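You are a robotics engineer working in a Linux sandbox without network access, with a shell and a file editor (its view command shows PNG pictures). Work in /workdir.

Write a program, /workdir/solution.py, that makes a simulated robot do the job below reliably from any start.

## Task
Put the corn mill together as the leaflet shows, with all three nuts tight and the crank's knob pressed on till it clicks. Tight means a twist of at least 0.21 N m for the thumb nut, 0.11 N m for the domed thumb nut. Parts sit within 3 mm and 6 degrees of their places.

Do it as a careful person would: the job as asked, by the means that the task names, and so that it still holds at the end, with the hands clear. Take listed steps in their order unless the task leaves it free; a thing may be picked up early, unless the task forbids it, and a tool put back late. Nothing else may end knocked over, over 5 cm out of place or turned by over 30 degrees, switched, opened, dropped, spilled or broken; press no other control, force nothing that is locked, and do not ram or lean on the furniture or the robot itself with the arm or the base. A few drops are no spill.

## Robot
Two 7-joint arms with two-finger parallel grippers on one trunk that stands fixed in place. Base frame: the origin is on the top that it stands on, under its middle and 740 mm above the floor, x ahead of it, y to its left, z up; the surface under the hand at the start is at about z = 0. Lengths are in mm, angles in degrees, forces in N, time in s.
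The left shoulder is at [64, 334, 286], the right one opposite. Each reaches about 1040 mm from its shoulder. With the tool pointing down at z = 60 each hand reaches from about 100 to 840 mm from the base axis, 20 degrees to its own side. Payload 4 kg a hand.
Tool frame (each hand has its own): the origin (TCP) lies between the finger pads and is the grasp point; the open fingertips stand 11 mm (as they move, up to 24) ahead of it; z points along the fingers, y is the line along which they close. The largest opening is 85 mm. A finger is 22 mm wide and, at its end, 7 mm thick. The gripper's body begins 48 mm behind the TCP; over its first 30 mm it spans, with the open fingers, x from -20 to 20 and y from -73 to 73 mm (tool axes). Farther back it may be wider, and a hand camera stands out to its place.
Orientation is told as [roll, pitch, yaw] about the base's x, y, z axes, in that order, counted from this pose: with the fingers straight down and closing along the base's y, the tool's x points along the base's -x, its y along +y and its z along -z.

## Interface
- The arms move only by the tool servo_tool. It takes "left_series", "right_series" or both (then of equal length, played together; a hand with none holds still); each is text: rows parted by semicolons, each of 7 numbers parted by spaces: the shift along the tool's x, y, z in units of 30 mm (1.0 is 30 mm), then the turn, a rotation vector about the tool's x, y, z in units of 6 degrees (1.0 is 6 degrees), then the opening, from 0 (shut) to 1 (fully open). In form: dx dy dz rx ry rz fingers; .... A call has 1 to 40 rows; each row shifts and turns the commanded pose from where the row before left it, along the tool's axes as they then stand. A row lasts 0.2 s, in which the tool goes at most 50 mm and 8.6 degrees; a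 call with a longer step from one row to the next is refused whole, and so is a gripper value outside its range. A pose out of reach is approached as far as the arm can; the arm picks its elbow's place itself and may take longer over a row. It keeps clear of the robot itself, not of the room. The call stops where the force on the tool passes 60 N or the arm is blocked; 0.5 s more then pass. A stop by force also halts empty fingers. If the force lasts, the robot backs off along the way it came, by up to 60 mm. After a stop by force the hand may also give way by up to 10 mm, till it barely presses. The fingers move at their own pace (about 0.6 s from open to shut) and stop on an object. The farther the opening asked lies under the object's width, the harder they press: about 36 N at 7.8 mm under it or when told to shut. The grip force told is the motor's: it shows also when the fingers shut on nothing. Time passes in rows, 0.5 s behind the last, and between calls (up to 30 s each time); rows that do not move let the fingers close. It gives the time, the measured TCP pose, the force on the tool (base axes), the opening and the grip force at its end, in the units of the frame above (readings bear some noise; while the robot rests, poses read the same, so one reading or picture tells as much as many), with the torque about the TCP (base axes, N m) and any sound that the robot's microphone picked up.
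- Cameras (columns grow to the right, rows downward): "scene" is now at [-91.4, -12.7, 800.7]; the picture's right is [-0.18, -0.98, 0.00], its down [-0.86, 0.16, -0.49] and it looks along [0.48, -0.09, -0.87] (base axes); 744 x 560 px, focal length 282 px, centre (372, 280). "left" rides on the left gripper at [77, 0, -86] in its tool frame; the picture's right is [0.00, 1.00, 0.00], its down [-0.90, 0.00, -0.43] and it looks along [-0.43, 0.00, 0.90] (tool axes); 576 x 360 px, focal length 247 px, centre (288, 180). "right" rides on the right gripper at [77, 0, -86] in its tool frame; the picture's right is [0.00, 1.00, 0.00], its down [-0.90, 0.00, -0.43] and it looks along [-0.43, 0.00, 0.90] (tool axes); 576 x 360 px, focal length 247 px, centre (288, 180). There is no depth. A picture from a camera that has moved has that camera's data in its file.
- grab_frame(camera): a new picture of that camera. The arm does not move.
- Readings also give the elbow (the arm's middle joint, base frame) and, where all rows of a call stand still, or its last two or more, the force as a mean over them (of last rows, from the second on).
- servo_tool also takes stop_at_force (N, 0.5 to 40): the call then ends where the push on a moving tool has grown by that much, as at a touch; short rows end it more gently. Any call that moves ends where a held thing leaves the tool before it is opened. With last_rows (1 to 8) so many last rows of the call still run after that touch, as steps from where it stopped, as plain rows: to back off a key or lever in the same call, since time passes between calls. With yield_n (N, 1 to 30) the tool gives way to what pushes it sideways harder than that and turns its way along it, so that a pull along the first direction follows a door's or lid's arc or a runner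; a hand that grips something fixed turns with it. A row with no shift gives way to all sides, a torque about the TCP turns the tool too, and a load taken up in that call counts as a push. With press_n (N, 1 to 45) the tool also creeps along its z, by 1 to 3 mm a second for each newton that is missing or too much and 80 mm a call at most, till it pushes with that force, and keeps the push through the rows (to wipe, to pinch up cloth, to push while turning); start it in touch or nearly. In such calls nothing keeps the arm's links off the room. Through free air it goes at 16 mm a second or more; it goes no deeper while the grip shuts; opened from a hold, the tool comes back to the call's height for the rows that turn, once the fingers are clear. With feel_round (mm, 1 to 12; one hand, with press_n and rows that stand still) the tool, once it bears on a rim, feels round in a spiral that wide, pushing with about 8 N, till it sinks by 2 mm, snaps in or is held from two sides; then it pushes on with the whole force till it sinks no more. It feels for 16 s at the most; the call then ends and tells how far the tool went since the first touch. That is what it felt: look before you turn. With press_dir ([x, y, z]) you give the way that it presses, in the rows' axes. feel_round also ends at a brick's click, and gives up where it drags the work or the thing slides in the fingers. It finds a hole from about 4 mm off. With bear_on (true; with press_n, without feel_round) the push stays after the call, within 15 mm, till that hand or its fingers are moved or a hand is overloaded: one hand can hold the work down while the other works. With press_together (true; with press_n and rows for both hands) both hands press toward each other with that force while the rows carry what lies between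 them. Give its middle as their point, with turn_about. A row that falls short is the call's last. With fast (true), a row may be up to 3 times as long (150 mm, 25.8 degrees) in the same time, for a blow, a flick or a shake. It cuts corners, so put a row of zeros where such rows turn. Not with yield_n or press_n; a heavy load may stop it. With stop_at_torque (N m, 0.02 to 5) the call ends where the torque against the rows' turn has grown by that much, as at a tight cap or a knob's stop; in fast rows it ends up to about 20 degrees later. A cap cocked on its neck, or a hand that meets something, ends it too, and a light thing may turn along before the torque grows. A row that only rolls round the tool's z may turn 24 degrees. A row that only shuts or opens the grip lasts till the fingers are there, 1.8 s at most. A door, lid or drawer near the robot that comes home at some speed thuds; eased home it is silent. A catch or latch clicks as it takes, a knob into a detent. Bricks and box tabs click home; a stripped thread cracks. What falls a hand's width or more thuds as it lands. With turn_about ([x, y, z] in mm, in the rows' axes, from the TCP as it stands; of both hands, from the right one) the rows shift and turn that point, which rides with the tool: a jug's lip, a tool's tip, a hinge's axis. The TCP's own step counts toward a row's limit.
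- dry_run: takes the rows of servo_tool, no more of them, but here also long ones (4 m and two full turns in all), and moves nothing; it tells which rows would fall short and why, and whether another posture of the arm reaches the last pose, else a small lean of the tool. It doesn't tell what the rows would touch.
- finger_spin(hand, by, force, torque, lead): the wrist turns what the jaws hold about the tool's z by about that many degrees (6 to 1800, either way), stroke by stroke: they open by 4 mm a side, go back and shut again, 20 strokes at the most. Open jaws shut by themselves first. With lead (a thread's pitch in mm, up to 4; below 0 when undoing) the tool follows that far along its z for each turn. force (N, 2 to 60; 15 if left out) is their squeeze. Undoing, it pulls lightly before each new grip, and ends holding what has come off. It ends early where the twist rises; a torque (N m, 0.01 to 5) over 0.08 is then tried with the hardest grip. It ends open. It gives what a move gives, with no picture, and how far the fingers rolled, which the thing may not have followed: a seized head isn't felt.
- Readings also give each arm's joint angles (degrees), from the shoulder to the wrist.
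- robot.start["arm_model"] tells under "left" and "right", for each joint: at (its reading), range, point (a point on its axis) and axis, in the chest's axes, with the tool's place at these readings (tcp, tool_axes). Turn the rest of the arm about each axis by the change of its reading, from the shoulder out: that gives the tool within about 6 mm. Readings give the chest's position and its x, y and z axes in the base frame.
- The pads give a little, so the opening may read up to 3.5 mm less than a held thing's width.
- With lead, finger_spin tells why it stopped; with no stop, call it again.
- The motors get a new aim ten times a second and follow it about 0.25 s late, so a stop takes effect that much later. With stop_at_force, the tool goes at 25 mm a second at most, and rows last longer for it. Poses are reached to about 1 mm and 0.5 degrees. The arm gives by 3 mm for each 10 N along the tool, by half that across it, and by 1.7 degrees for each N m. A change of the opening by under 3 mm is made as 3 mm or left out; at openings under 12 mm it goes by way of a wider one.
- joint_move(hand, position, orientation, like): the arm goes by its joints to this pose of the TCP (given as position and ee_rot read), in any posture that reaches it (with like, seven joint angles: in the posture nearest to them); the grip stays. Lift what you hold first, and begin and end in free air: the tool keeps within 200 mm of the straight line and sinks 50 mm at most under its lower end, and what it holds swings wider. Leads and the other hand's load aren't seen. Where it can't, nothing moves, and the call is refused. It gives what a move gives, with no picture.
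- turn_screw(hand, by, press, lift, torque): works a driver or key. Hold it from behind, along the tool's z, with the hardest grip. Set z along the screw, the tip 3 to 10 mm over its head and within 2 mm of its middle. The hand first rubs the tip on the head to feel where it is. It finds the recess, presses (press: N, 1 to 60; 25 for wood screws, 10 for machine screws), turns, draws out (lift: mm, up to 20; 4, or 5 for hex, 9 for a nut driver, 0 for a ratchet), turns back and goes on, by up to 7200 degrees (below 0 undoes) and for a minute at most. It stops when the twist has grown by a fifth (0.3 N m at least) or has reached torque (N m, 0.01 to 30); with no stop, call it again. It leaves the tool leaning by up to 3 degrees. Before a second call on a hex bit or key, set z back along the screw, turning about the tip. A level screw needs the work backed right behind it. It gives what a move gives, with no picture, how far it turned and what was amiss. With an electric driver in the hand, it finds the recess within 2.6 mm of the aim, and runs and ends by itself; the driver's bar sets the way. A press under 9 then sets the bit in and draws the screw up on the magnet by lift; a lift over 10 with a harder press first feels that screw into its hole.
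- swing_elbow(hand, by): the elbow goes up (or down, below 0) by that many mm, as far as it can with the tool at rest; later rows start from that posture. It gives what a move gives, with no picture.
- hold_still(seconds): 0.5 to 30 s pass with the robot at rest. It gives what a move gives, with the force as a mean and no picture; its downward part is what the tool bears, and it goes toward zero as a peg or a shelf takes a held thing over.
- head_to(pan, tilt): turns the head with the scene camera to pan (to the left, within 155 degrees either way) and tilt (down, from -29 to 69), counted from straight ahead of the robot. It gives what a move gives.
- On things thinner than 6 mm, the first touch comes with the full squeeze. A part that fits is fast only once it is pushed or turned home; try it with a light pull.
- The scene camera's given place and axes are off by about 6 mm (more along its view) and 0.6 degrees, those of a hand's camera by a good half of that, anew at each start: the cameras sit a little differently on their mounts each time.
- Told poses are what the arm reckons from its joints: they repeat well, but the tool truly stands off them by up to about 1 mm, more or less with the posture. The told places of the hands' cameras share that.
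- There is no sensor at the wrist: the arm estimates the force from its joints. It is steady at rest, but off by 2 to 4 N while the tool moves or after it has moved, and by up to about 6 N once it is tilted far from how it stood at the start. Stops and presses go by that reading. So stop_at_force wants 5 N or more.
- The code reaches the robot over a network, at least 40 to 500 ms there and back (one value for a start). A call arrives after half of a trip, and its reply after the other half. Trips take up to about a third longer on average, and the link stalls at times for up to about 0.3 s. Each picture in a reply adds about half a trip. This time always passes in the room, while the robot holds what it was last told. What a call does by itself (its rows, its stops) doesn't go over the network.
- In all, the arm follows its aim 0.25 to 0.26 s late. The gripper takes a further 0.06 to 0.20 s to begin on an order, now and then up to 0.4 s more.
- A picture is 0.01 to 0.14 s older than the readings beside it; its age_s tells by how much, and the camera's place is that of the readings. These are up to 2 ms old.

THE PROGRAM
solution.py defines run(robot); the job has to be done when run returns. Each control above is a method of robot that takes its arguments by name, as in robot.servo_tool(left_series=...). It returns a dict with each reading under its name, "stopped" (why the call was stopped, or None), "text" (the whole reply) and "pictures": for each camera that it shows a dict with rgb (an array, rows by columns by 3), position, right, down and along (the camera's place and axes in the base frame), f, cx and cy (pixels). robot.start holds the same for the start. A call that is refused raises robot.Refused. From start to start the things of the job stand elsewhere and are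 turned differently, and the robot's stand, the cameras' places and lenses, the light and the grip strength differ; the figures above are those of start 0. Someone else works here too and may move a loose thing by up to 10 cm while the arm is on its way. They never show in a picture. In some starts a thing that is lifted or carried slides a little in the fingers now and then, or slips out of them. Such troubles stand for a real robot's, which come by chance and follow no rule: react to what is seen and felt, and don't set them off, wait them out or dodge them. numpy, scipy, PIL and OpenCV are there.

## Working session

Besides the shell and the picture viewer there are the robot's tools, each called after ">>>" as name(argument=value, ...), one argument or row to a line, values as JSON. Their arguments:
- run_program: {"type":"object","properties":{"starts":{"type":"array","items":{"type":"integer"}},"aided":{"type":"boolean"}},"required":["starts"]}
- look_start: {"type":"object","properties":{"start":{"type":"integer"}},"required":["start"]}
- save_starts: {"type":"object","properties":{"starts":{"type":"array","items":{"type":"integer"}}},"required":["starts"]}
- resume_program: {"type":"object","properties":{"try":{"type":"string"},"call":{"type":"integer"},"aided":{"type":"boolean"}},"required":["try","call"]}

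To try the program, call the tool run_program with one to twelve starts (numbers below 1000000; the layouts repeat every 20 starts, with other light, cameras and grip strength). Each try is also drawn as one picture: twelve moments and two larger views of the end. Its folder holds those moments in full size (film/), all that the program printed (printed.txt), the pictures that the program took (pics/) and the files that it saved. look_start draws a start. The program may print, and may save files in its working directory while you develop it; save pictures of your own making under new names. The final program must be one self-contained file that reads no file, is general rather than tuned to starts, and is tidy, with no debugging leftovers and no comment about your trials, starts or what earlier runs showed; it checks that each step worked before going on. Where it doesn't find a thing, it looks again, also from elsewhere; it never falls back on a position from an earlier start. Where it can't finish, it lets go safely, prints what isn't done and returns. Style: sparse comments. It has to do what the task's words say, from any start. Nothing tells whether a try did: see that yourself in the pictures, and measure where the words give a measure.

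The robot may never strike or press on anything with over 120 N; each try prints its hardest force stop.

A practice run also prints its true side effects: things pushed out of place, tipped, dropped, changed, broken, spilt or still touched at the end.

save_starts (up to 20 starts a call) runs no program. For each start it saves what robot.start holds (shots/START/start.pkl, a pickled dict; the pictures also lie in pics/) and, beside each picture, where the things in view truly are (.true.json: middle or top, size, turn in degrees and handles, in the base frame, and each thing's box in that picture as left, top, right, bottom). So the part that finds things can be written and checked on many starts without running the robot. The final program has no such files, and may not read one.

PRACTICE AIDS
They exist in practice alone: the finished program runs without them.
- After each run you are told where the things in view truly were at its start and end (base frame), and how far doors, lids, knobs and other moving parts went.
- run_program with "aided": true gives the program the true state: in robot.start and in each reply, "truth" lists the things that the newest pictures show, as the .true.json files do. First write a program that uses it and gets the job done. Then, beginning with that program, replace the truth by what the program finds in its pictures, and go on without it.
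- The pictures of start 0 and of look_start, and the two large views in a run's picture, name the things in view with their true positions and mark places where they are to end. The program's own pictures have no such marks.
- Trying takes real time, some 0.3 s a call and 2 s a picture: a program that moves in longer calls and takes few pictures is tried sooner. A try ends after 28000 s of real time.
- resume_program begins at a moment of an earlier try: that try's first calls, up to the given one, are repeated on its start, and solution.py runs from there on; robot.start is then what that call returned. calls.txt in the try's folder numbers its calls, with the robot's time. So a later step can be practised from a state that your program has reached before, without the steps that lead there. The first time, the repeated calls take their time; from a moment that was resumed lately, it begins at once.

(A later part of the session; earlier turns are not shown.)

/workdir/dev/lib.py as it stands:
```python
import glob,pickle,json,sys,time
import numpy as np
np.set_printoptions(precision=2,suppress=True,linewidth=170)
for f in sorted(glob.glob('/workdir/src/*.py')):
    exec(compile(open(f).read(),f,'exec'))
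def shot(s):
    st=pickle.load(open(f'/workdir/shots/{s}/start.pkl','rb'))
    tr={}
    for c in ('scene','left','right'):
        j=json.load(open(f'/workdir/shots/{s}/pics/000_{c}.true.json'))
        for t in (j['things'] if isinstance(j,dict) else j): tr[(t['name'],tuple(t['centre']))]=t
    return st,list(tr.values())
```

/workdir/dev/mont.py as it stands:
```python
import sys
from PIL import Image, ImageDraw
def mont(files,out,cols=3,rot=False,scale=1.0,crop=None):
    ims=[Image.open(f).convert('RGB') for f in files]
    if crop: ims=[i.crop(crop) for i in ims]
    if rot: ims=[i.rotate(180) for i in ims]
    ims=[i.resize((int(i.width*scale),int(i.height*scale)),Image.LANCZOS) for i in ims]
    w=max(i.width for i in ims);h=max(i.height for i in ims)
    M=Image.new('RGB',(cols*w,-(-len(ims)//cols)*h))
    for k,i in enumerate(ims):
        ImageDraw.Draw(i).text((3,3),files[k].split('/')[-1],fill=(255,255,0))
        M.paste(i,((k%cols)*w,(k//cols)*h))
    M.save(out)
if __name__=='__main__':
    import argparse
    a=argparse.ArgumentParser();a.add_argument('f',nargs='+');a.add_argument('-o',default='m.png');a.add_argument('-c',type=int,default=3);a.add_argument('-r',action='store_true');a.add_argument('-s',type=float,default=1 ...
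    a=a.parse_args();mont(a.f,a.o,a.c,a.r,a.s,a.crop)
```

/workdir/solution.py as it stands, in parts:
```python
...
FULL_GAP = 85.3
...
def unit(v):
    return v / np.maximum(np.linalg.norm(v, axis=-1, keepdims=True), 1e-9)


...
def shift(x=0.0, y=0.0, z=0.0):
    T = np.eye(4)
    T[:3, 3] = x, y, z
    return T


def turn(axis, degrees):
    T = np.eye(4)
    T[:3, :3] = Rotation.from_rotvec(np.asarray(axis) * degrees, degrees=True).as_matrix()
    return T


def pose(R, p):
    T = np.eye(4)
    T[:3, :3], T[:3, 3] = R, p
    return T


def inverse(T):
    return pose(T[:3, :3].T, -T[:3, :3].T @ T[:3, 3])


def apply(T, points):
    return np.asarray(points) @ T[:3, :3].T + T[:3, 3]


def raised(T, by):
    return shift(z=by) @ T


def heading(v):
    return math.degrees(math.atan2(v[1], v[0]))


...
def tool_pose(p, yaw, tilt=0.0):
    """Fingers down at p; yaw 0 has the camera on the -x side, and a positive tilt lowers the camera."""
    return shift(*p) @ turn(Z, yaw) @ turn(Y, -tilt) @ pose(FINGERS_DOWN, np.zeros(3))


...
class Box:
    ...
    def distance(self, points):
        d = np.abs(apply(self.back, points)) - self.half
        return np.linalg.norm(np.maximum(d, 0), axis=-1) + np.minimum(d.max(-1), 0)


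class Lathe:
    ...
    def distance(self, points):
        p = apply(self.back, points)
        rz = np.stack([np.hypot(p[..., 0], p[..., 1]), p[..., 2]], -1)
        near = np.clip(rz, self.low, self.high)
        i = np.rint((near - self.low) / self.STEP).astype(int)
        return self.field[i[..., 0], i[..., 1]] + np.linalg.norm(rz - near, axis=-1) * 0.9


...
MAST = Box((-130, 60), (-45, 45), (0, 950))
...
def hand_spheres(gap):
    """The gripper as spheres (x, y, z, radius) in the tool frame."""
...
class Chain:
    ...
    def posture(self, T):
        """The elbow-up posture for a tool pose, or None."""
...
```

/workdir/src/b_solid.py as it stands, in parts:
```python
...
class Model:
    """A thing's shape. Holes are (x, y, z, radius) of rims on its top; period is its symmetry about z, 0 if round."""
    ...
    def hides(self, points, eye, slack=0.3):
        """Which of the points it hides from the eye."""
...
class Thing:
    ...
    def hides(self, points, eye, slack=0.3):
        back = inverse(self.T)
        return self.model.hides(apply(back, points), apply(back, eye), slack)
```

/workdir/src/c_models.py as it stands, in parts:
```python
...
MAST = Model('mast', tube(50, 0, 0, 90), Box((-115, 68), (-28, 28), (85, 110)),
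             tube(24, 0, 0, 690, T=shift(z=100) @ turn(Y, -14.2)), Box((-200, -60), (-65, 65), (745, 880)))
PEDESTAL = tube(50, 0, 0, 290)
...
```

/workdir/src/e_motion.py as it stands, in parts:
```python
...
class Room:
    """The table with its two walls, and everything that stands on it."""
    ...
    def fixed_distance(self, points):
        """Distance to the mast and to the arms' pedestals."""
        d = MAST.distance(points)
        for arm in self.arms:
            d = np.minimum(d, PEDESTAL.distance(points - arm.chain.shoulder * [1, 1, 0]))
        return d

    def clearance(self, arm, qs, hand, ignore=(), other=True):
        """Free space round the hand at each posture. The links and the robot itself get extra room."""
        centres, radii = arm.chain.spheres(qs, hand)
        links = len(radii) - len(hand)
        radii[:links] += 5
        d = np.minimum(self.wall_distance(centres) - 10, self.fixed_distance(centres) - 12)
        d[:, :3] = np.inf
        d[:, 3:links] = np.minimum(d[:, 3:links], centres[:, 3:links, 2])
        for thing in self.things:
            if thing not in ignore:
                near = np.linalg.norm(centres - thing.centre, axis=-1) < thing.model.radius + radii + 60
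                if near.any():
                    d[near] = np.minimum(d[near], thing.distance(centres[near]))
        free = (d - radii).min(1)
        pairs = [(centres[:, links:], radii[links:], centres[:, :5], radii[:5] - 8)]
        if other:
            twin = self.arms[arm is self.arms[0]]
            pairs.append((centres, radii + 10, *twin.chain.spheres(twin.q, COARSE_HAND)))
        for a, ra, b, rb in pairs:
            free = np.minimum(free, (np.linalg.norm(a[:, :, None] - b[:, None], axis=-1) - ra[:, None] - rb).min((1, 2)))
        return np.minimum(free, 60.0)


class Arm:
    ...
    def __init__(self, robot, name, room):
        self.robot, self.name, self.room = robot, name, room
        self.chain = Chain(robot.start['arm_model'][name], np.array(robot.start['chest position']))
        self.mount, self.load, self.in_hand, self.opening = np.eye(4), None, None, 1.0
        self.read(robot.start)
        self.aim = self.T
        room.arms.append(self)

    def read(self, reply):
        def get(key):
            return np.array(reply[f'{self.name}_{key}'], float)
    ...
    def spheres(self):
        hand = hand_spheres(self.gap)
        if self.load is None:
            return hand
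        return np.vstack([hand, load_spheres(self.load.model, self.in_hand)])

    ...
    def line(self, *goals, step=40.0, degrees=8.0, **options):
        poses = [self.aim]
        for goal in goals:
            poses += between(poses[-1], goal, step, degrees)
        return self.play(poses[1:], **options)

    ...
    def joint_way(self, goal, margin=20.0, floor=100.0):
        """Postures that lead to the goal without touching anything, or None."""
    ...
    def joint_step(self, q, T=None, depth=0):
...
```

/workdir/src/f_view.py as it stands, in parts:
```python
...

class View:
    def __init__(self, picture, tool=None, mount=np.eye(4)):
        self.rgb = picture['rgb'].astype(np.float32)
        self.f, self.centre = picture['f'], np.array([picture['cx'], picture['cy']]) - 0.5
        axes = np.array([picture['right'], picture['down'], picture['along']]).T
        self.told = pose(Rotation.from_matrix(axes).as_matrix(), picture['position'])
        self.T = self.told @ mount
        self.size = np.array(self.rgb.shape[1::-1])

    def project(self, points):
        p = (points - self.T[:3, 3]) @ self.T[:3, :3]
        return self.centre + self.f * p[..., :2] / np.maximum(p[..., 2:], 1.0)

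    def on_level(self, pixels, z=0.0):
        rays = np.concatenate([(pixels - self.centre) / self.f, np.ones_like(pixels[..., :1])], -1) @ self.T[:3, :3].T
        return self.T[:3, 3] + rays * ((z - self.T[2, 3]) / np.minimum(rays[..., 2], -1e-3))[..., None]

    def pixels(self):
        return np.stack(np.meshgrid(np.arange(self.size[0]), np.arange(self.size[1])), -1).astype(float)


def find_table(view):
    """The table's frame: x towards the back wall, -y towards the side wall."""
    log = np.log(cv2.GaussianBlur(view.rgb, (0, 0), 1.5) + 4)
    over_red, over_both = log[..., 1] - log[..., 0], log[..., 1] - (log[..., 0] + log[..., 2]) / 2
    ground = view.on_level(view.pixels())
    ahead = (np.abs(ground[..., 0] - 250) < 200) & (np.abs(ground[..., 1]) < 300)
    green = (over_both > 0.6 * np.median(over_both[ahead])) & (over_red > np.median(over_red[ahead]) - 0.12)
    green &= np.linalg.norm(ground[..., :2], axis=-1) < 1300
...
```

```bash
cd /workdir && python3 - <<'E'
s=open('/workdir/src/f_view.py').read()
a=s.index("class View:"); b=s.index("    def project(")
s=s[:a]+'''class View:
    """A picture with its camera. Spheres (centres, radii) stand for the arms where they block the sight."""

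    def __init__(self, picture, mount=np.eye(4), spheres=None):
        self.rgb, self.spheres = picture['rgb'].astype(np.float32), spheres
        self.f, self.centre = picture['f'], np.array([picture['cx'], picture['cy']]) - 0.5
        axes = np.array([picture['right'], picture['down'], picture['along']]).T
        self.told = pose(Rotation.from_matrix(axes).as_matrix(), picture['position'])
        self.T = self.told @ mount
        self.size = np.array(self.rgb.shape[1::-1])

    @property
    def eye(self):
        return self.T[:3, 3]

    def shows(self, points, things=(), border=4):
        pixels = self.project(points)
        shown = np.all((pixels > border) & (pixels < self.size - 1 - border), 1) & ((points - self.eye) @ self.T[:3, 2] > 20)
        if self.spheres is not None:
            centres, radii = self.spheres[0] - self.eye, self.spheres[1]
            rays = points[shown] - self.eye
            along = np.clip(unit(rays) @ centres.T, 0, np.linalg.norm(rays, axis=1)[:, None])
            shown[shown] = np.all(np.sum(centres ** 2, 1) + along * (along - 2 * unit(rays) @ centres.T) > radii ** 2, 1)
        for thing in things:
            shown[shown] = ~thing.hides(points[shown], self.eye, -1.0)
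        return shown

'''+s[b:]
open('/workdir/src/f_view.py','w').write(s)
s=open('/workdir/src/e_motion.py').read()
s=s.replace('''    def clearance(self''','''    def look(self, arm=None):
        """A new picture from that arm's camera, or from the head's."""
        name = arm.name if arm else 'scene'
        picture = self.arms[0].robot.grab_frame(camera=name)['pictures'][name]
        return self.view(picture, arm)

    def view(self, picture, arm=None):
        view = View(picture, arm.mount if arm else np.eye(4))
        parts = [a.chain.spheres(a.q, hand_spheres(a.gap)) for a in self.arms]
        centres, radii = np.vstack([c[0] for c, _ in parts]), np.concatenate([r for _, r in parts]) + 1.2
        ahead = np.linalg.norm(centres - view.eye, axis=1) > radii + 20
        view.arm, view.spheres = arm, (centres[ahead], radii[ahead])
        return view

    def clearance(self''')
s=s.replace("        self.aim = self.T\n        room.arms.append(self)","""        self.aim, self.lens = self.T, View(robot.start['pictures'][name])
        self.camera = inverse(self.T) @ self.lens.told
        room.arms.append(self)""")
open('/workdir/src/e_motion.py','w').write(s)
E
cat > dev/survey_core.py <<'E'

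def table_cells(room):
    cells = apply(room.table, [(x, y, 10) for x in range(-385, 386, 22) for y in range(-583, 584, 22)])
    return cells[room.fixed_distance(cells) > 10]


def stations(room, arm, cells):
    found = []
    for x, y in itertools.product(range(-300, 301, 100), range(-500, 501, 100)):
        p = apply(room.table, [x, y, 0])
        azimuth = heading(p - arm.chain.shoulder)
        for twist in (-90, 0, 90):
            for z in (250, 320):
                T = tool_pose(p + z * Z, azimuth + 180 + twist, -10)
                q = arm.chain.posture(T)
                if q is not None and room.clearance(arm, q, hand_spheres(FULL_GAP), other=False)[0] > 25:
                    arm.lens.T = T @ arm.camera
                    u, v = arm.lens.project(cells).T
                    found.append((arm, T, q, (u > 20) & (u < 556) & (v > 15) & (v < 225) & in_range(arm.lens, cells)))
                    break
    return found


def in_range(view, cells):
    return np.linalg.norm(cells - view.eye, axis=1) < 500


def best_station(options, worth):
    def gain(option):
        arm, T, q, covers = option
        return worth[covers].sum() / (1 + np.abs(q - arm.q).max() / 250)
    return sorted(options, key=gain, reverse=True)
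E
cat > dev/run_survey.py <<'E'

import pickle
def run(robot):
    room = Room(find_table(View(robot.start['pictures']['scene'])))
    room.things = [Thing(Model('z', Box((0, 150), (-290, 290), (0, 300), T=shift(170) @ turn(Y, 27)), Box((170, 400), (-290, 290), (0, 20)), period=360), room.table)]
    arms = [Arm(robot, n, room) for n in ('left', 'right')]
    log = []
    def snap(a=None):
        name = a.name if a else 'scene'
        o = robot.grab_frame(camera=name)
        log.append(dict(hand=name, T=a and a.T, q=[b.q for b in arms], gap=[b.gap for b in arms], pic=o['pictures'][name], truth=o.get('truth')))
        return room.view(o['pictures'][name], a)
    def park(a):
        goal = np.r_[a.PARK[:6], np.clip(a.q[6], -120, 120)]
        if np.abs(goal - a.q)[:6].max() > 12:
            for via in a.joint_way(goal, floor=200):
                r = a.joint_step(via); print(a.name, 'park', r, np.abs(a.q - via).max().round(1))
    try:
        for a in arms:
            if a.T[2, 3] < 330: a.line(raised(a.T, 330 - a.T[2, 3]))
        for a in arms: park(a)
        snap()
        cells = table_cells(room)
        cells = cells[room.things[0].distance(cells) > -5]
        options = sum((stations(room, a, cells) for a in arms), [])
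        worth = np.ones(len(cells))
        while worth.sum() > 60 and len(log) < 11:
            for arm, T, q, covers in best_station(options, worth):
                twin = arms[arm is arms[0]]
                way = arm.joint_way(q, floor=200) if room.clearance(arm, q, arm.spheres())[0] > 20 else None
                if way is None:
                    park(twin)
                    way = arm.joint_way(q, floor=200) if room.clearance(arm, q, arm.spheres())[0] > 20 else None
                if way: break
            for via in way:
                r = arm.joint_step(via, T if via is q else None); print(arm.name, T[:3, 3].round(), r, np.abs(arm.q - via).max().round(1))
            v = snap(arm)
            worth[v.shows(cells, border=15) & in_range(v, cells) | covers] = 0
            print(worth.sum(), arm.reply['time'])
    finally:
        pickle.dump(dict(log=log, table=room.table, start={k: v for k, v in robot.start.items()}), open('log.pkl', 'wb'))
E
cat src/[a-f]*.py dev/survey_core.py dev/run_survey.py > solution.py; python3 - <<'E'
exec(open('dev/lib.py').read()); exec(open('dev/survey_core.py').read())
class R: pass
st,tr=shot(0); r=R(); r.start=st
room=Room(find_table(View(st['pictures']['scene'])))
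arms=[Arm(r,n,room) for n in ('left','right')]
t0=time.time(); cells=table_cells(room); o=sum((stations(room,a,cells) for a in arms),[]); print(len(cells),len(o),time.time()-t0)
w=np.ones(len(cells))
for k in range(10):
    a,T,q,c=best_station(o,w)[0]; a.q=q; w[c]=0; print(a.name,T[:3,3],q.round(),w.sum())
print(arms[0].camera)
v=room.view(st['pictures']['left'],arms[0]); P=v.on_level(v.pixels().reshape(-1,2),0); m=v.shows(P).reshape(360,576)
im=v.rgb.copy(); im[~m,0]+=60
cv2.imwrite('m.png',cv2.resize(np.clip(im,0,255).astype('u1'),None,fx=2,fy=2)[...,::-1])
E
```

```text
1872 233 0.5923962593078613
left [412.38  16.34 250.  ] [ 35.  25.   0.  85. -11.  71. 100.] 1478.0
right [ 313.57 -383.96  250.  ] [  -1.   -1.   -0.  120.   11.   64. -107.] 1108.0
left [311.49 316.04 250.  ] [ -9.  -2.   0. 121. -11.  64. 107.] 808.0
left [112.09 115.45 250.  ] [ 62.  -7.   0. 125. -11.  65. 109.] 613.0
right [ 113.87 -484.55  250.  ] [ -53.  -15.   -0.  131.   10.   68. -112.] 474.0
left [512.38  16.63 250.  ] [35. 28.  0. 81. -0. 61.  0.] 346.0
left [411.19 416.33 250.  ] [  -6.   12.    0.  105.   11.   65. -103.] 219.0
right [ 413.87 -483.66  250.  ] [ -16.   15.   -0.  101.   11.   66. -102.] 131.0
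right [ 513.27 -283.37  250.  ] [  12.   23.   -0.   88.   11.   70. -100.] 90.0
right [ 12.09 115.15 250.  ] [ 89.  22.  -0.  90. -11.  69. 101.] 57.0
[[  0.    -0.9   -0.43  77.6 ]
 [  1.     0.    -0.    -0.7 ]
 [  0.    -0.43   0.9  -85.3 ]
 [  0.     0.     0.     1.  ]]
```

View /workdir/m.png

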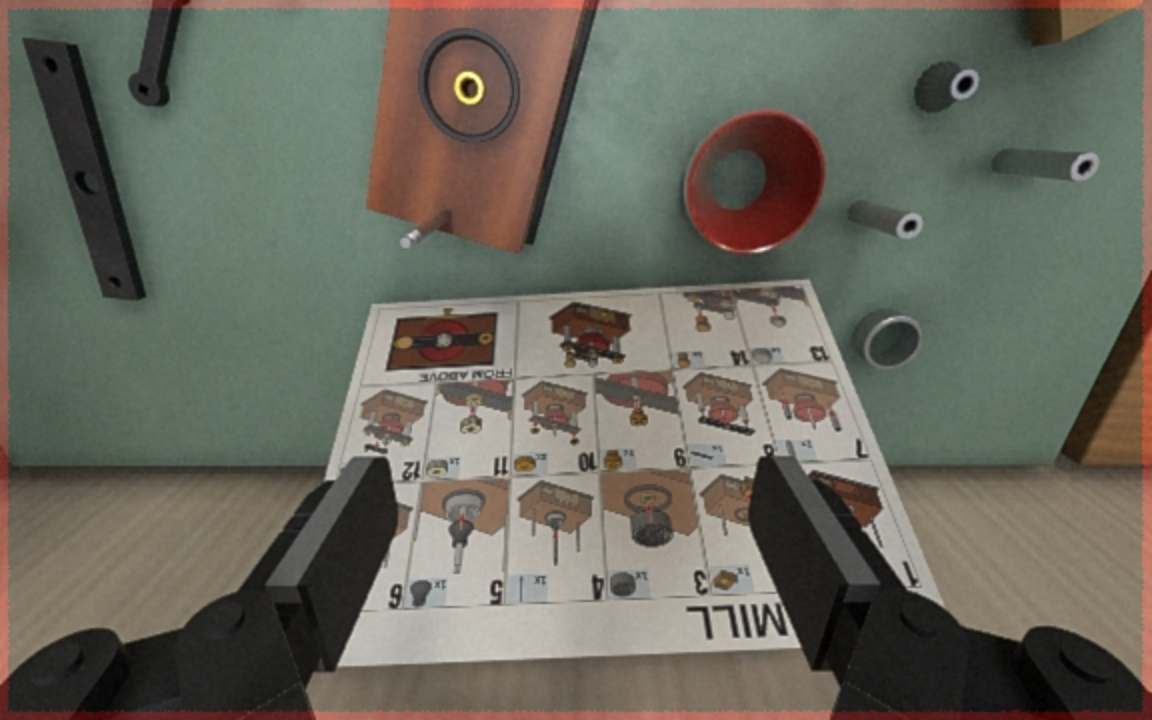

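```bash
cd /workdir && python3 - <<'E'
exec(open('dev/lib.py').read())
class R: pass
st,tr=shot(0); r=R(); r.start=st
room=Room(find_table(View(st['pictures']['scene'])))
arms=[Arm(r,n,room) for n in ('left','right')]
ims=[]
for v in (room.view(st['pictures']['left'],arms[0]),room.view(st['pictures']['scene'])):
    P=v.on_level(v.pixels().reshape(-1,2),0); m=np.concatenate([v.shows(p,[Thing(MAST,np.eye(4))]) for p in np.array_split(P,20)]).reshape(v.size[::-1])
    im=v.rgb.copy(); im[~m,0]+=60; ims.append(cv2.resize(np.clip(im,0,255).astype('u1'),None,fx=560/im.shape[0],fy=560/im.shape[0]))
cv2.imwrite('m.png',np.hstack(ims)[...,::-1])
E
```

```text
(no output)
```

View /workdir/m.png

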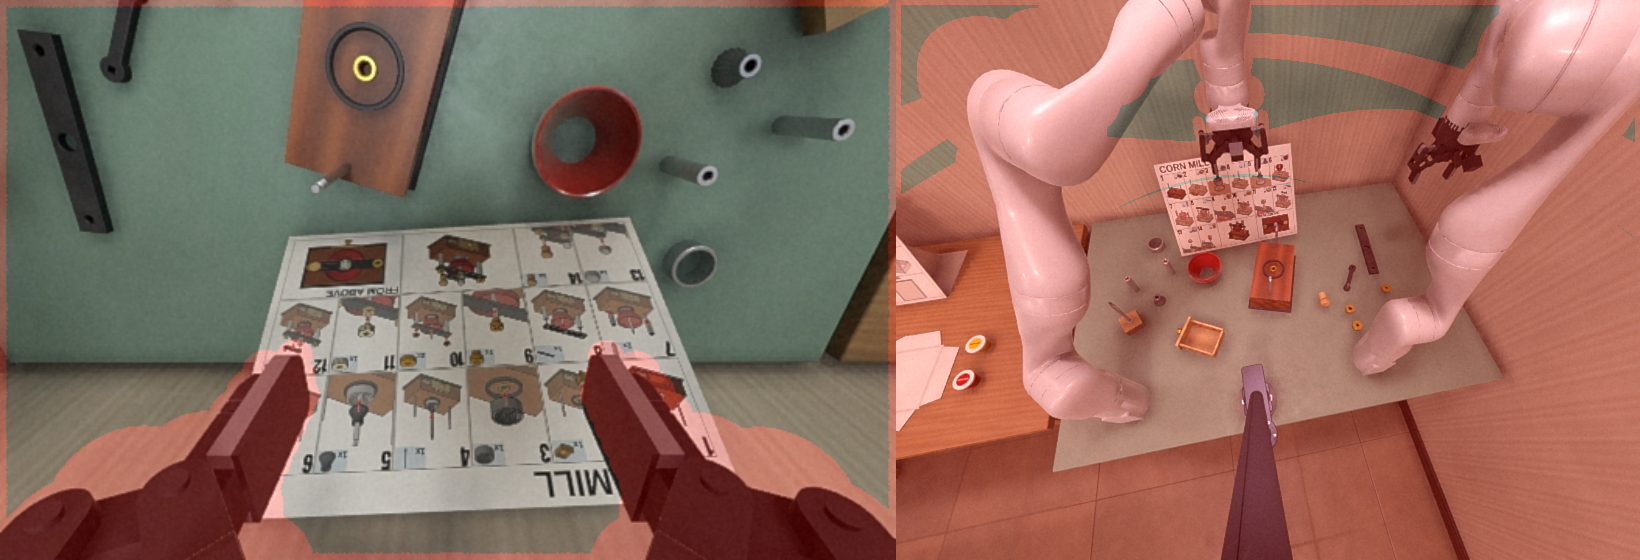

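>>> run_program(
  starts=[9,15,7,2],
  aided=true,
)

```text
start 9: the program ran to its end; ended at 52 s after 20 calls; force stops 0; side effects: none; picture: runs/008_start9/film.png
truly, at the start (base frame, mm): corn mill case middle [419.0, 74.0, 88.0], turned -103.0 degrees; meal drawer middle [206.0, 137.0, 22.0], turned -83.0 degrees; ring burr middle [626.0, 344.0, 13.0], turned 146.0 degrees; spindle middle [221.0, 396.0, 84.0], turned -124.0 degrees; cone burr middle [339.0, 424.0, 16.0], turned 18.0 degrees; hopper middle [360.0, 279.0, 29.0], turned -77.0 degrees; bridge middle [549.0, -285.0, 6.0], turned -18.0 degrees; brass bush middle [217.0, -84.0, 12.0], turned -147.0 degrees; setting ring middle [407.0, -376.0, 8.0], turned 83.0 degrees; crank middle [384.0, -145.0, 16.0], turned 93.0 degrees; sleeve middle [458.0, 362.0, 38.0], turned -115.0 degrees; sleeve middle [501.0, 315.0, 38.0], turned -122.0 degrees; thumb nut middle [291.0, -16.0, 8.0], turned -22.0 degrees; thumb nut middle [468.0, -94.0, 8.0], turned 38.0 degrees; domed thumb nut middle [485.0, -149.0, 10.0], turned 129.0 degrees; leaflet middle [631.0, 59.0, 133.0], turned -91.0 degrees
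truly, at the end (base frame, mm): corn mill case middle [419.0, 74.0, 88.0], turned -103.0 degrees; meal drawer middle [206.0, 137.0, 22.0], turned -83.0 degrees; ring burr middle [626.0, 344.0, 13.0], turned 146.0 degrees; spindle middle [221.0, 396.0, 84.0], turned -124.0 degrees; cone burr middle [339.0, 424.0, 16.0], turned 18.0 degrees; hopper middle [360.0, 279.0, 29.0], turned -77.0 degrees; bridge middle [549.0, -285.0, 6.0], turned -18.0 degrees; brass bush middle [217.0, -84.0, 12.0], turned -147.0 degrees; setting ring middle [407.0, -376.0, 8.0], turned 83.0 degrees; crank middle [384.0, -145.0, 16.0], turned 93.0 degrees; sleeve middle [458.0, 362.0, 38.0], turned -115.0 degrees; sleeve middle [501.0, 315.0, 38.0], turned -122.0 degrees; thumb nut middle [291.0, -16.0, 8.0], turned -22.0 degrees; thumb nut middle [468.0, -94.0, 8.0], turned 38.0 degrees; domed thumb nut middle [485.0, -149.0, 10.0], turned 129.0 degrees; crank knob middle [190.0, -407.0, 15.0], turned -104.0 degrees
left park None 2.1
right park None 2.9
right [ 348. -345.  250.] None 3.7
1099.0 15.4
left [348. 455. 250.] None 0.7
643.0 19.1
left [248.  55. 250.] None 18.6
284.0 26.0
left [ 48. 555. 250.] None 6.8
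199.0 33.2
right [ 248. -245.  250.] None 3.1
143.0 36.4
left [548. 555. 250.] None 0.6
99.0 43.6
right [ 448. -345.  250.] None 0.3
70.0 46.7
left [148. 255. 320.] None 0.7
47.0 51.3

start 15: the program ran to its end; ended at 52 s after 21 calls; force stops 0; side effects: none; picture: runs/008_start15/film.png
truly, at the start (base frame, mm): corn mill case middle [237.0, 41.0, 88.0], turned -175.0 degrees; meal drawer middle [570.0, 386.0, 22.0], turned 64.0 degrees; ring burr middle [263.0, 252.0, 13.0], turned 7.0 degrees; spindle middle [198.0, 346.0, 84.0], turned -125.0 degrees; cone burr middle [407.0, 3.0, 16.0], turned -5.0 degrees; hopper middle [374.0, 250.0, 29.0], turned -178.0 degrees; bridge middle [504.0, -377.0, 6.0], turned 80.0 degrees; brass bush middle [413.0, -401.0, 12.0], turned -45.0 degrees; setting ring middle [308.0, -489.0, 8.0], turned -145.0 degrees; crank middle [464.0, -88.0, 16.0], turned 104.0 degrees; sleeve middle [574.0, 248.0, 38.0], turned -59.0 degrees; sleeve middle [466.0, 240.0, 38.0], turned -128.0 degrees; thumb nut middle [401.0, -514.0, 8.0], turned -72.0 degrees; thumb nut middle [193.0, -199.0, 8.0], turned -8.0 degrees; domed thumb nut middle [326.0, -185.0, 10.0], turned 79.0 degrees; crank knob middle [166.0, -269.0, 15.0], turned -153.0 degrees
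truly, at the end (base frame, mm): corn mill case middle [237.0, 41.0, 88.0], turned -175.0 degrees; meal drawer middle [570.0, 386.0, 22.0], turned 64.0 degrees; ring burr middle [263.0, 252.0, 13.0], turned 7.0 degrees; spindle middle [198.0, 346.0, 84.0], turned -125.0 degrees; cone burr middle [407.0, 3.0, 16.0], turned -5.0 degrees; hopper middle [374.0, 250.0, 29.0], turned -178.0 degrees; bridge middle [504.0, -377.0, 6.0], turned 80.0 degrees; brass bush middle [413.0, -401.0, 12.0], turned -45.0 degrees; setting ring middle [308.0, -489.0, 8.0], turned -145.0 degrees; crank middle [464.0, -88.0, 16.0], turned 104.0 degrees; sleeve middle [574.0, 248.0, 38.0], turned -59.0 degrees; sleeve middle [466.0, 240.0, 38.0], turned -128.0 degrees; thumb nut middle [401.0, -514.0, 8.0], turned -72.0 degrees; thumb nut middle [193.0, -199.0, 8.0], turned -8.0 degrees; domed thumb nut middle [326.0, -185.0, 10.0], turned 79.0 degrees; crank knob middle [166.0, -269.0, 15.0], turned -153.0 degrees
left park None 2.5
right park None 1.6
right park None 2.5
right [329.  76. 250.] None 0.6
1141.0 15.9
right [ 329. -424.  250.] None 5.2
712.0 20.4
left [228. 376. 250.] None 1.9
383.0 23.2
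left [  29. -124.  250.] None 1.7
265.0 29.5
left [529. 276. 250.] None 0.3
178.0 35.6
right [ 229. -424.  250.] None 1.1
101.0 41.9
left [128. 476. 250.] None 2.2
68.0 46.0
right [ 429. -424.  250.] None 1.2
24.0 52.1

start 7: the program ran to its end; ended at 48 s after 20 calls; force stops 0; side effects: none; picture: runs/008_start7/film.png
truly, at the start (base frame, mm): corn mill case middle [336.0, -59.0, 88.0], turned -44.0 degrees; meal drawer middle [-33.0, -201.0, 22.0], turned -9.0 degrees; spindle middle [8.0, 160.0, 84.0], turned -73.0 degrees; cone burr middle [-62.0, 263.0, 16.0], turned -156.0 degrees; hopper middle [144.0, 17.0, 29.0], turned -40.0 degrees; bridge middle [662.0, -175.0, 6.0], turned 19.0 degrees; brass bush middle [417.0, -272.0, 12.0], turned -115.0 degrees; setting ring middle [395.0, -507.0, 8.0], turned -22.0 degrees; crank middle [168.0, -148.0, 16.0], turned 95.0 degrees; sleeve middle [185.0, 170.0, 38.0], turned -36.0 degrees; sleeve middle [113.0, 252.0, 38.0], turned -10.0 degrees; thumb nut middle [226.0, -367.0, 8.0], turned -131.0 degrees; thumb nut middle [348.0, -330.0, 8.0], turned 173.0 degrees; domed thumb nut middle [500.0, -360.0, 10.0], turned -81.0 degrees; crank knob middle [609.0, -415.0, 15.0], turned -113.0 degrees; leaflet middle [469.0, 66.0, 133.0], turned -45.0 degrees
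truly, at the end (base frame, mm): corn mill case middle [336.0, -59.0, 88.0], turned -44.0 degrees; meal drawer middle [-33.0, -201.0, 22.0], turned -9.0 degrees; spindle middle [8.0, 160.0, 84.0], turned -73.0 degrees; cone burr middle [-62.0, 263.0, 16.0], turned -156.0 degrees; hopper middle [144.0, 17.0, 29.0], turned -40.0 degrees; bridge middle [662.0, -175.0, 6.0], turned 19.0 degrees; brass bush middle [417.0, -272.0, 12.0], turned -115.0 degrees; setting ring middle [395.0, -507.0, 8.0], turned -22.0 degrees; crank middle [168.0, -148.0, 16.0], turned 95.0 degrees; sleeve middle [185.0, 170.0, 38.0], turned -36.0 degrees; sleeve middle [113.0, 252.0, 38.0], turned -10.0 degrees; thumb nut middle [226.0, -367.0, 8.0], turned -131.0 degrees; thumb nut middle [348.0, -330.0, 8.0], turned 173.0 degrees; domed thumb nut middle [500.0, -360.0, 10.0], turned -81.0 degrees; crank knob middle [609.0, -415.0, 15.0], turned -113.0 degrees
left park None 2.5
left park None 2.7
right park None 2.3
right [ 428. -285.  250.] None 0.3
1128.0 15.5
right [144. 139. 250.] None 0.7
688.0 20.2
right [-138. -145.  250.] None 3.9
right [-138. -145.  250.] None 6.6
right [-138. -145.  250.] None 8.5
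447.0 28.6
right [ 358. -497.  250.] None 7.0
right [ 358. -497.  250.] None 0.5
207.0 40.4
right [ 640. -355.  250.] None 0.4
96.0 44.2
right [ 358. -639.  250.] None 0.2
60.0 47.7

start 2: the program ran to its end; ended at 54 s after 22 calls; force stops 0; side effects: none; picture: runs/008_start2/film.png
truly, at the start (base frame, mm): corn mill case middle [390.0, 111.0, 88.0], turned -88.0 degrees; meal drawer middle [139.0, 195.0, 22.0], turned 173.0 degrees; ring burr middle [170.0, 399.0, 13.0], turned -47.0 degrees; spindle middle [258.0, 468.0, 84.0], turned -75.0 degrees; cone burr middle [584.0, 448.0, 16.0], turned 105.0 degrees; hopper middle [351.0, 338.0, 29.0], turned -67.0 degrees; bridge middle [421.0, -235.0, 6.0], turned -70.0 degrees; brass bush middle [119.0, 78.0, 12.0], turned 124.0 degrees; setting ring middle [376.0, -60.0, 8.0], turned -16.0 degrees; crank middle [295.0, -181.0, 16.0], turned 49.0 degrees; sleeve middle [465.0, 427.0, 38.0], turned -76.0 degrees; sleeve middle [407.0, 519.0, 38.0], turned -90.0 degrees; thumb nut middle [183.0, -326.0, 8.0], turned -9.0 degrees; thumb nut middle [244.0, 66.0, 8.0], turned -9.0 degrees; domed thumb nut middle [151.0, -384.0, 10.0], turned -11.0 degrees; crank knob middle [80.0, -247.0, 15.0], turned -95.0 degrees
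truly, at the end (base frame, mm): corn mill case middle [390.0, 111.0, 88.0], turned -88.0 degrees; meal drawer middle [139.0, 195.0, 22.0], turned 173.0 degrees; ring burr middle [170.0, 399.0, 13.0], turned -47.0 degrees; bridge middle [421.0, -235.0, 6.0], turned -70.0 degrees; brass bush middle [119.0, 78.0, 12.0], turned 124.0 degrees; setting ring middle [376.0, -60.0, 8.0], turned -16.0 degrees; crank middle [295.0, -181.0, 16.0], turned 49.0 degrees; thumb nut middle [183.0, -326.0, 8.0], turned -9.0 degrees; thumb nut middle [244.0, 66.0, 8.0], turned -9.0 degrees; crank knob middle [80.0, -247.0, 15.0], turned -95.0 degrees; leaflet middle [579.0, 115.0, 133.0], turned -90.0 degrees
left park None 1.2
right park None 1.9
left [286.  12. 250.] None 1.0
1147.0 12.5
left [383. 513. 250.] None 3.0
744.0 17.7
right [ 287. -288.  250.] None 2.6
449.0 21.0
left [-16. 411. 320.] None 5.0
269.0 27.7
right [ 86. -89. 250.] None 3.1
166.0 32.4
right [ 487. -187.  250.] None 0.6
99.0 39.2
left [483. 413. 250.] None 2.1
63.0 45.9
left [ -13. -189.  250.] None 0.6
left [ -13. -189.  250.] None 0.2
26.0 53.6
```

```bash
cd /workdir && sed -i 's/Box((-200, -60), (-65, 65), (745, 880))/Box((-200, -112), (-65, 65), (745, 880))/' src/c_models.py && python3 dev/mont.py $(ls runs/008_start9/pics/*.png | grep -v 000_ | grep -v scene| head -3) $(ls runs/008_start15/pics/*.png | grep -v 000_ | grep -v scene| head -3) $(ls runs/008_start7/pics/*.png | grep -v 000_ | grep -v scene| head -3) $(ls runs/008_start2/pics/*.png | grep -v 000_ | grep -v scene| head -3) -c 3 -o m.png
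```

```text
(no output)
```

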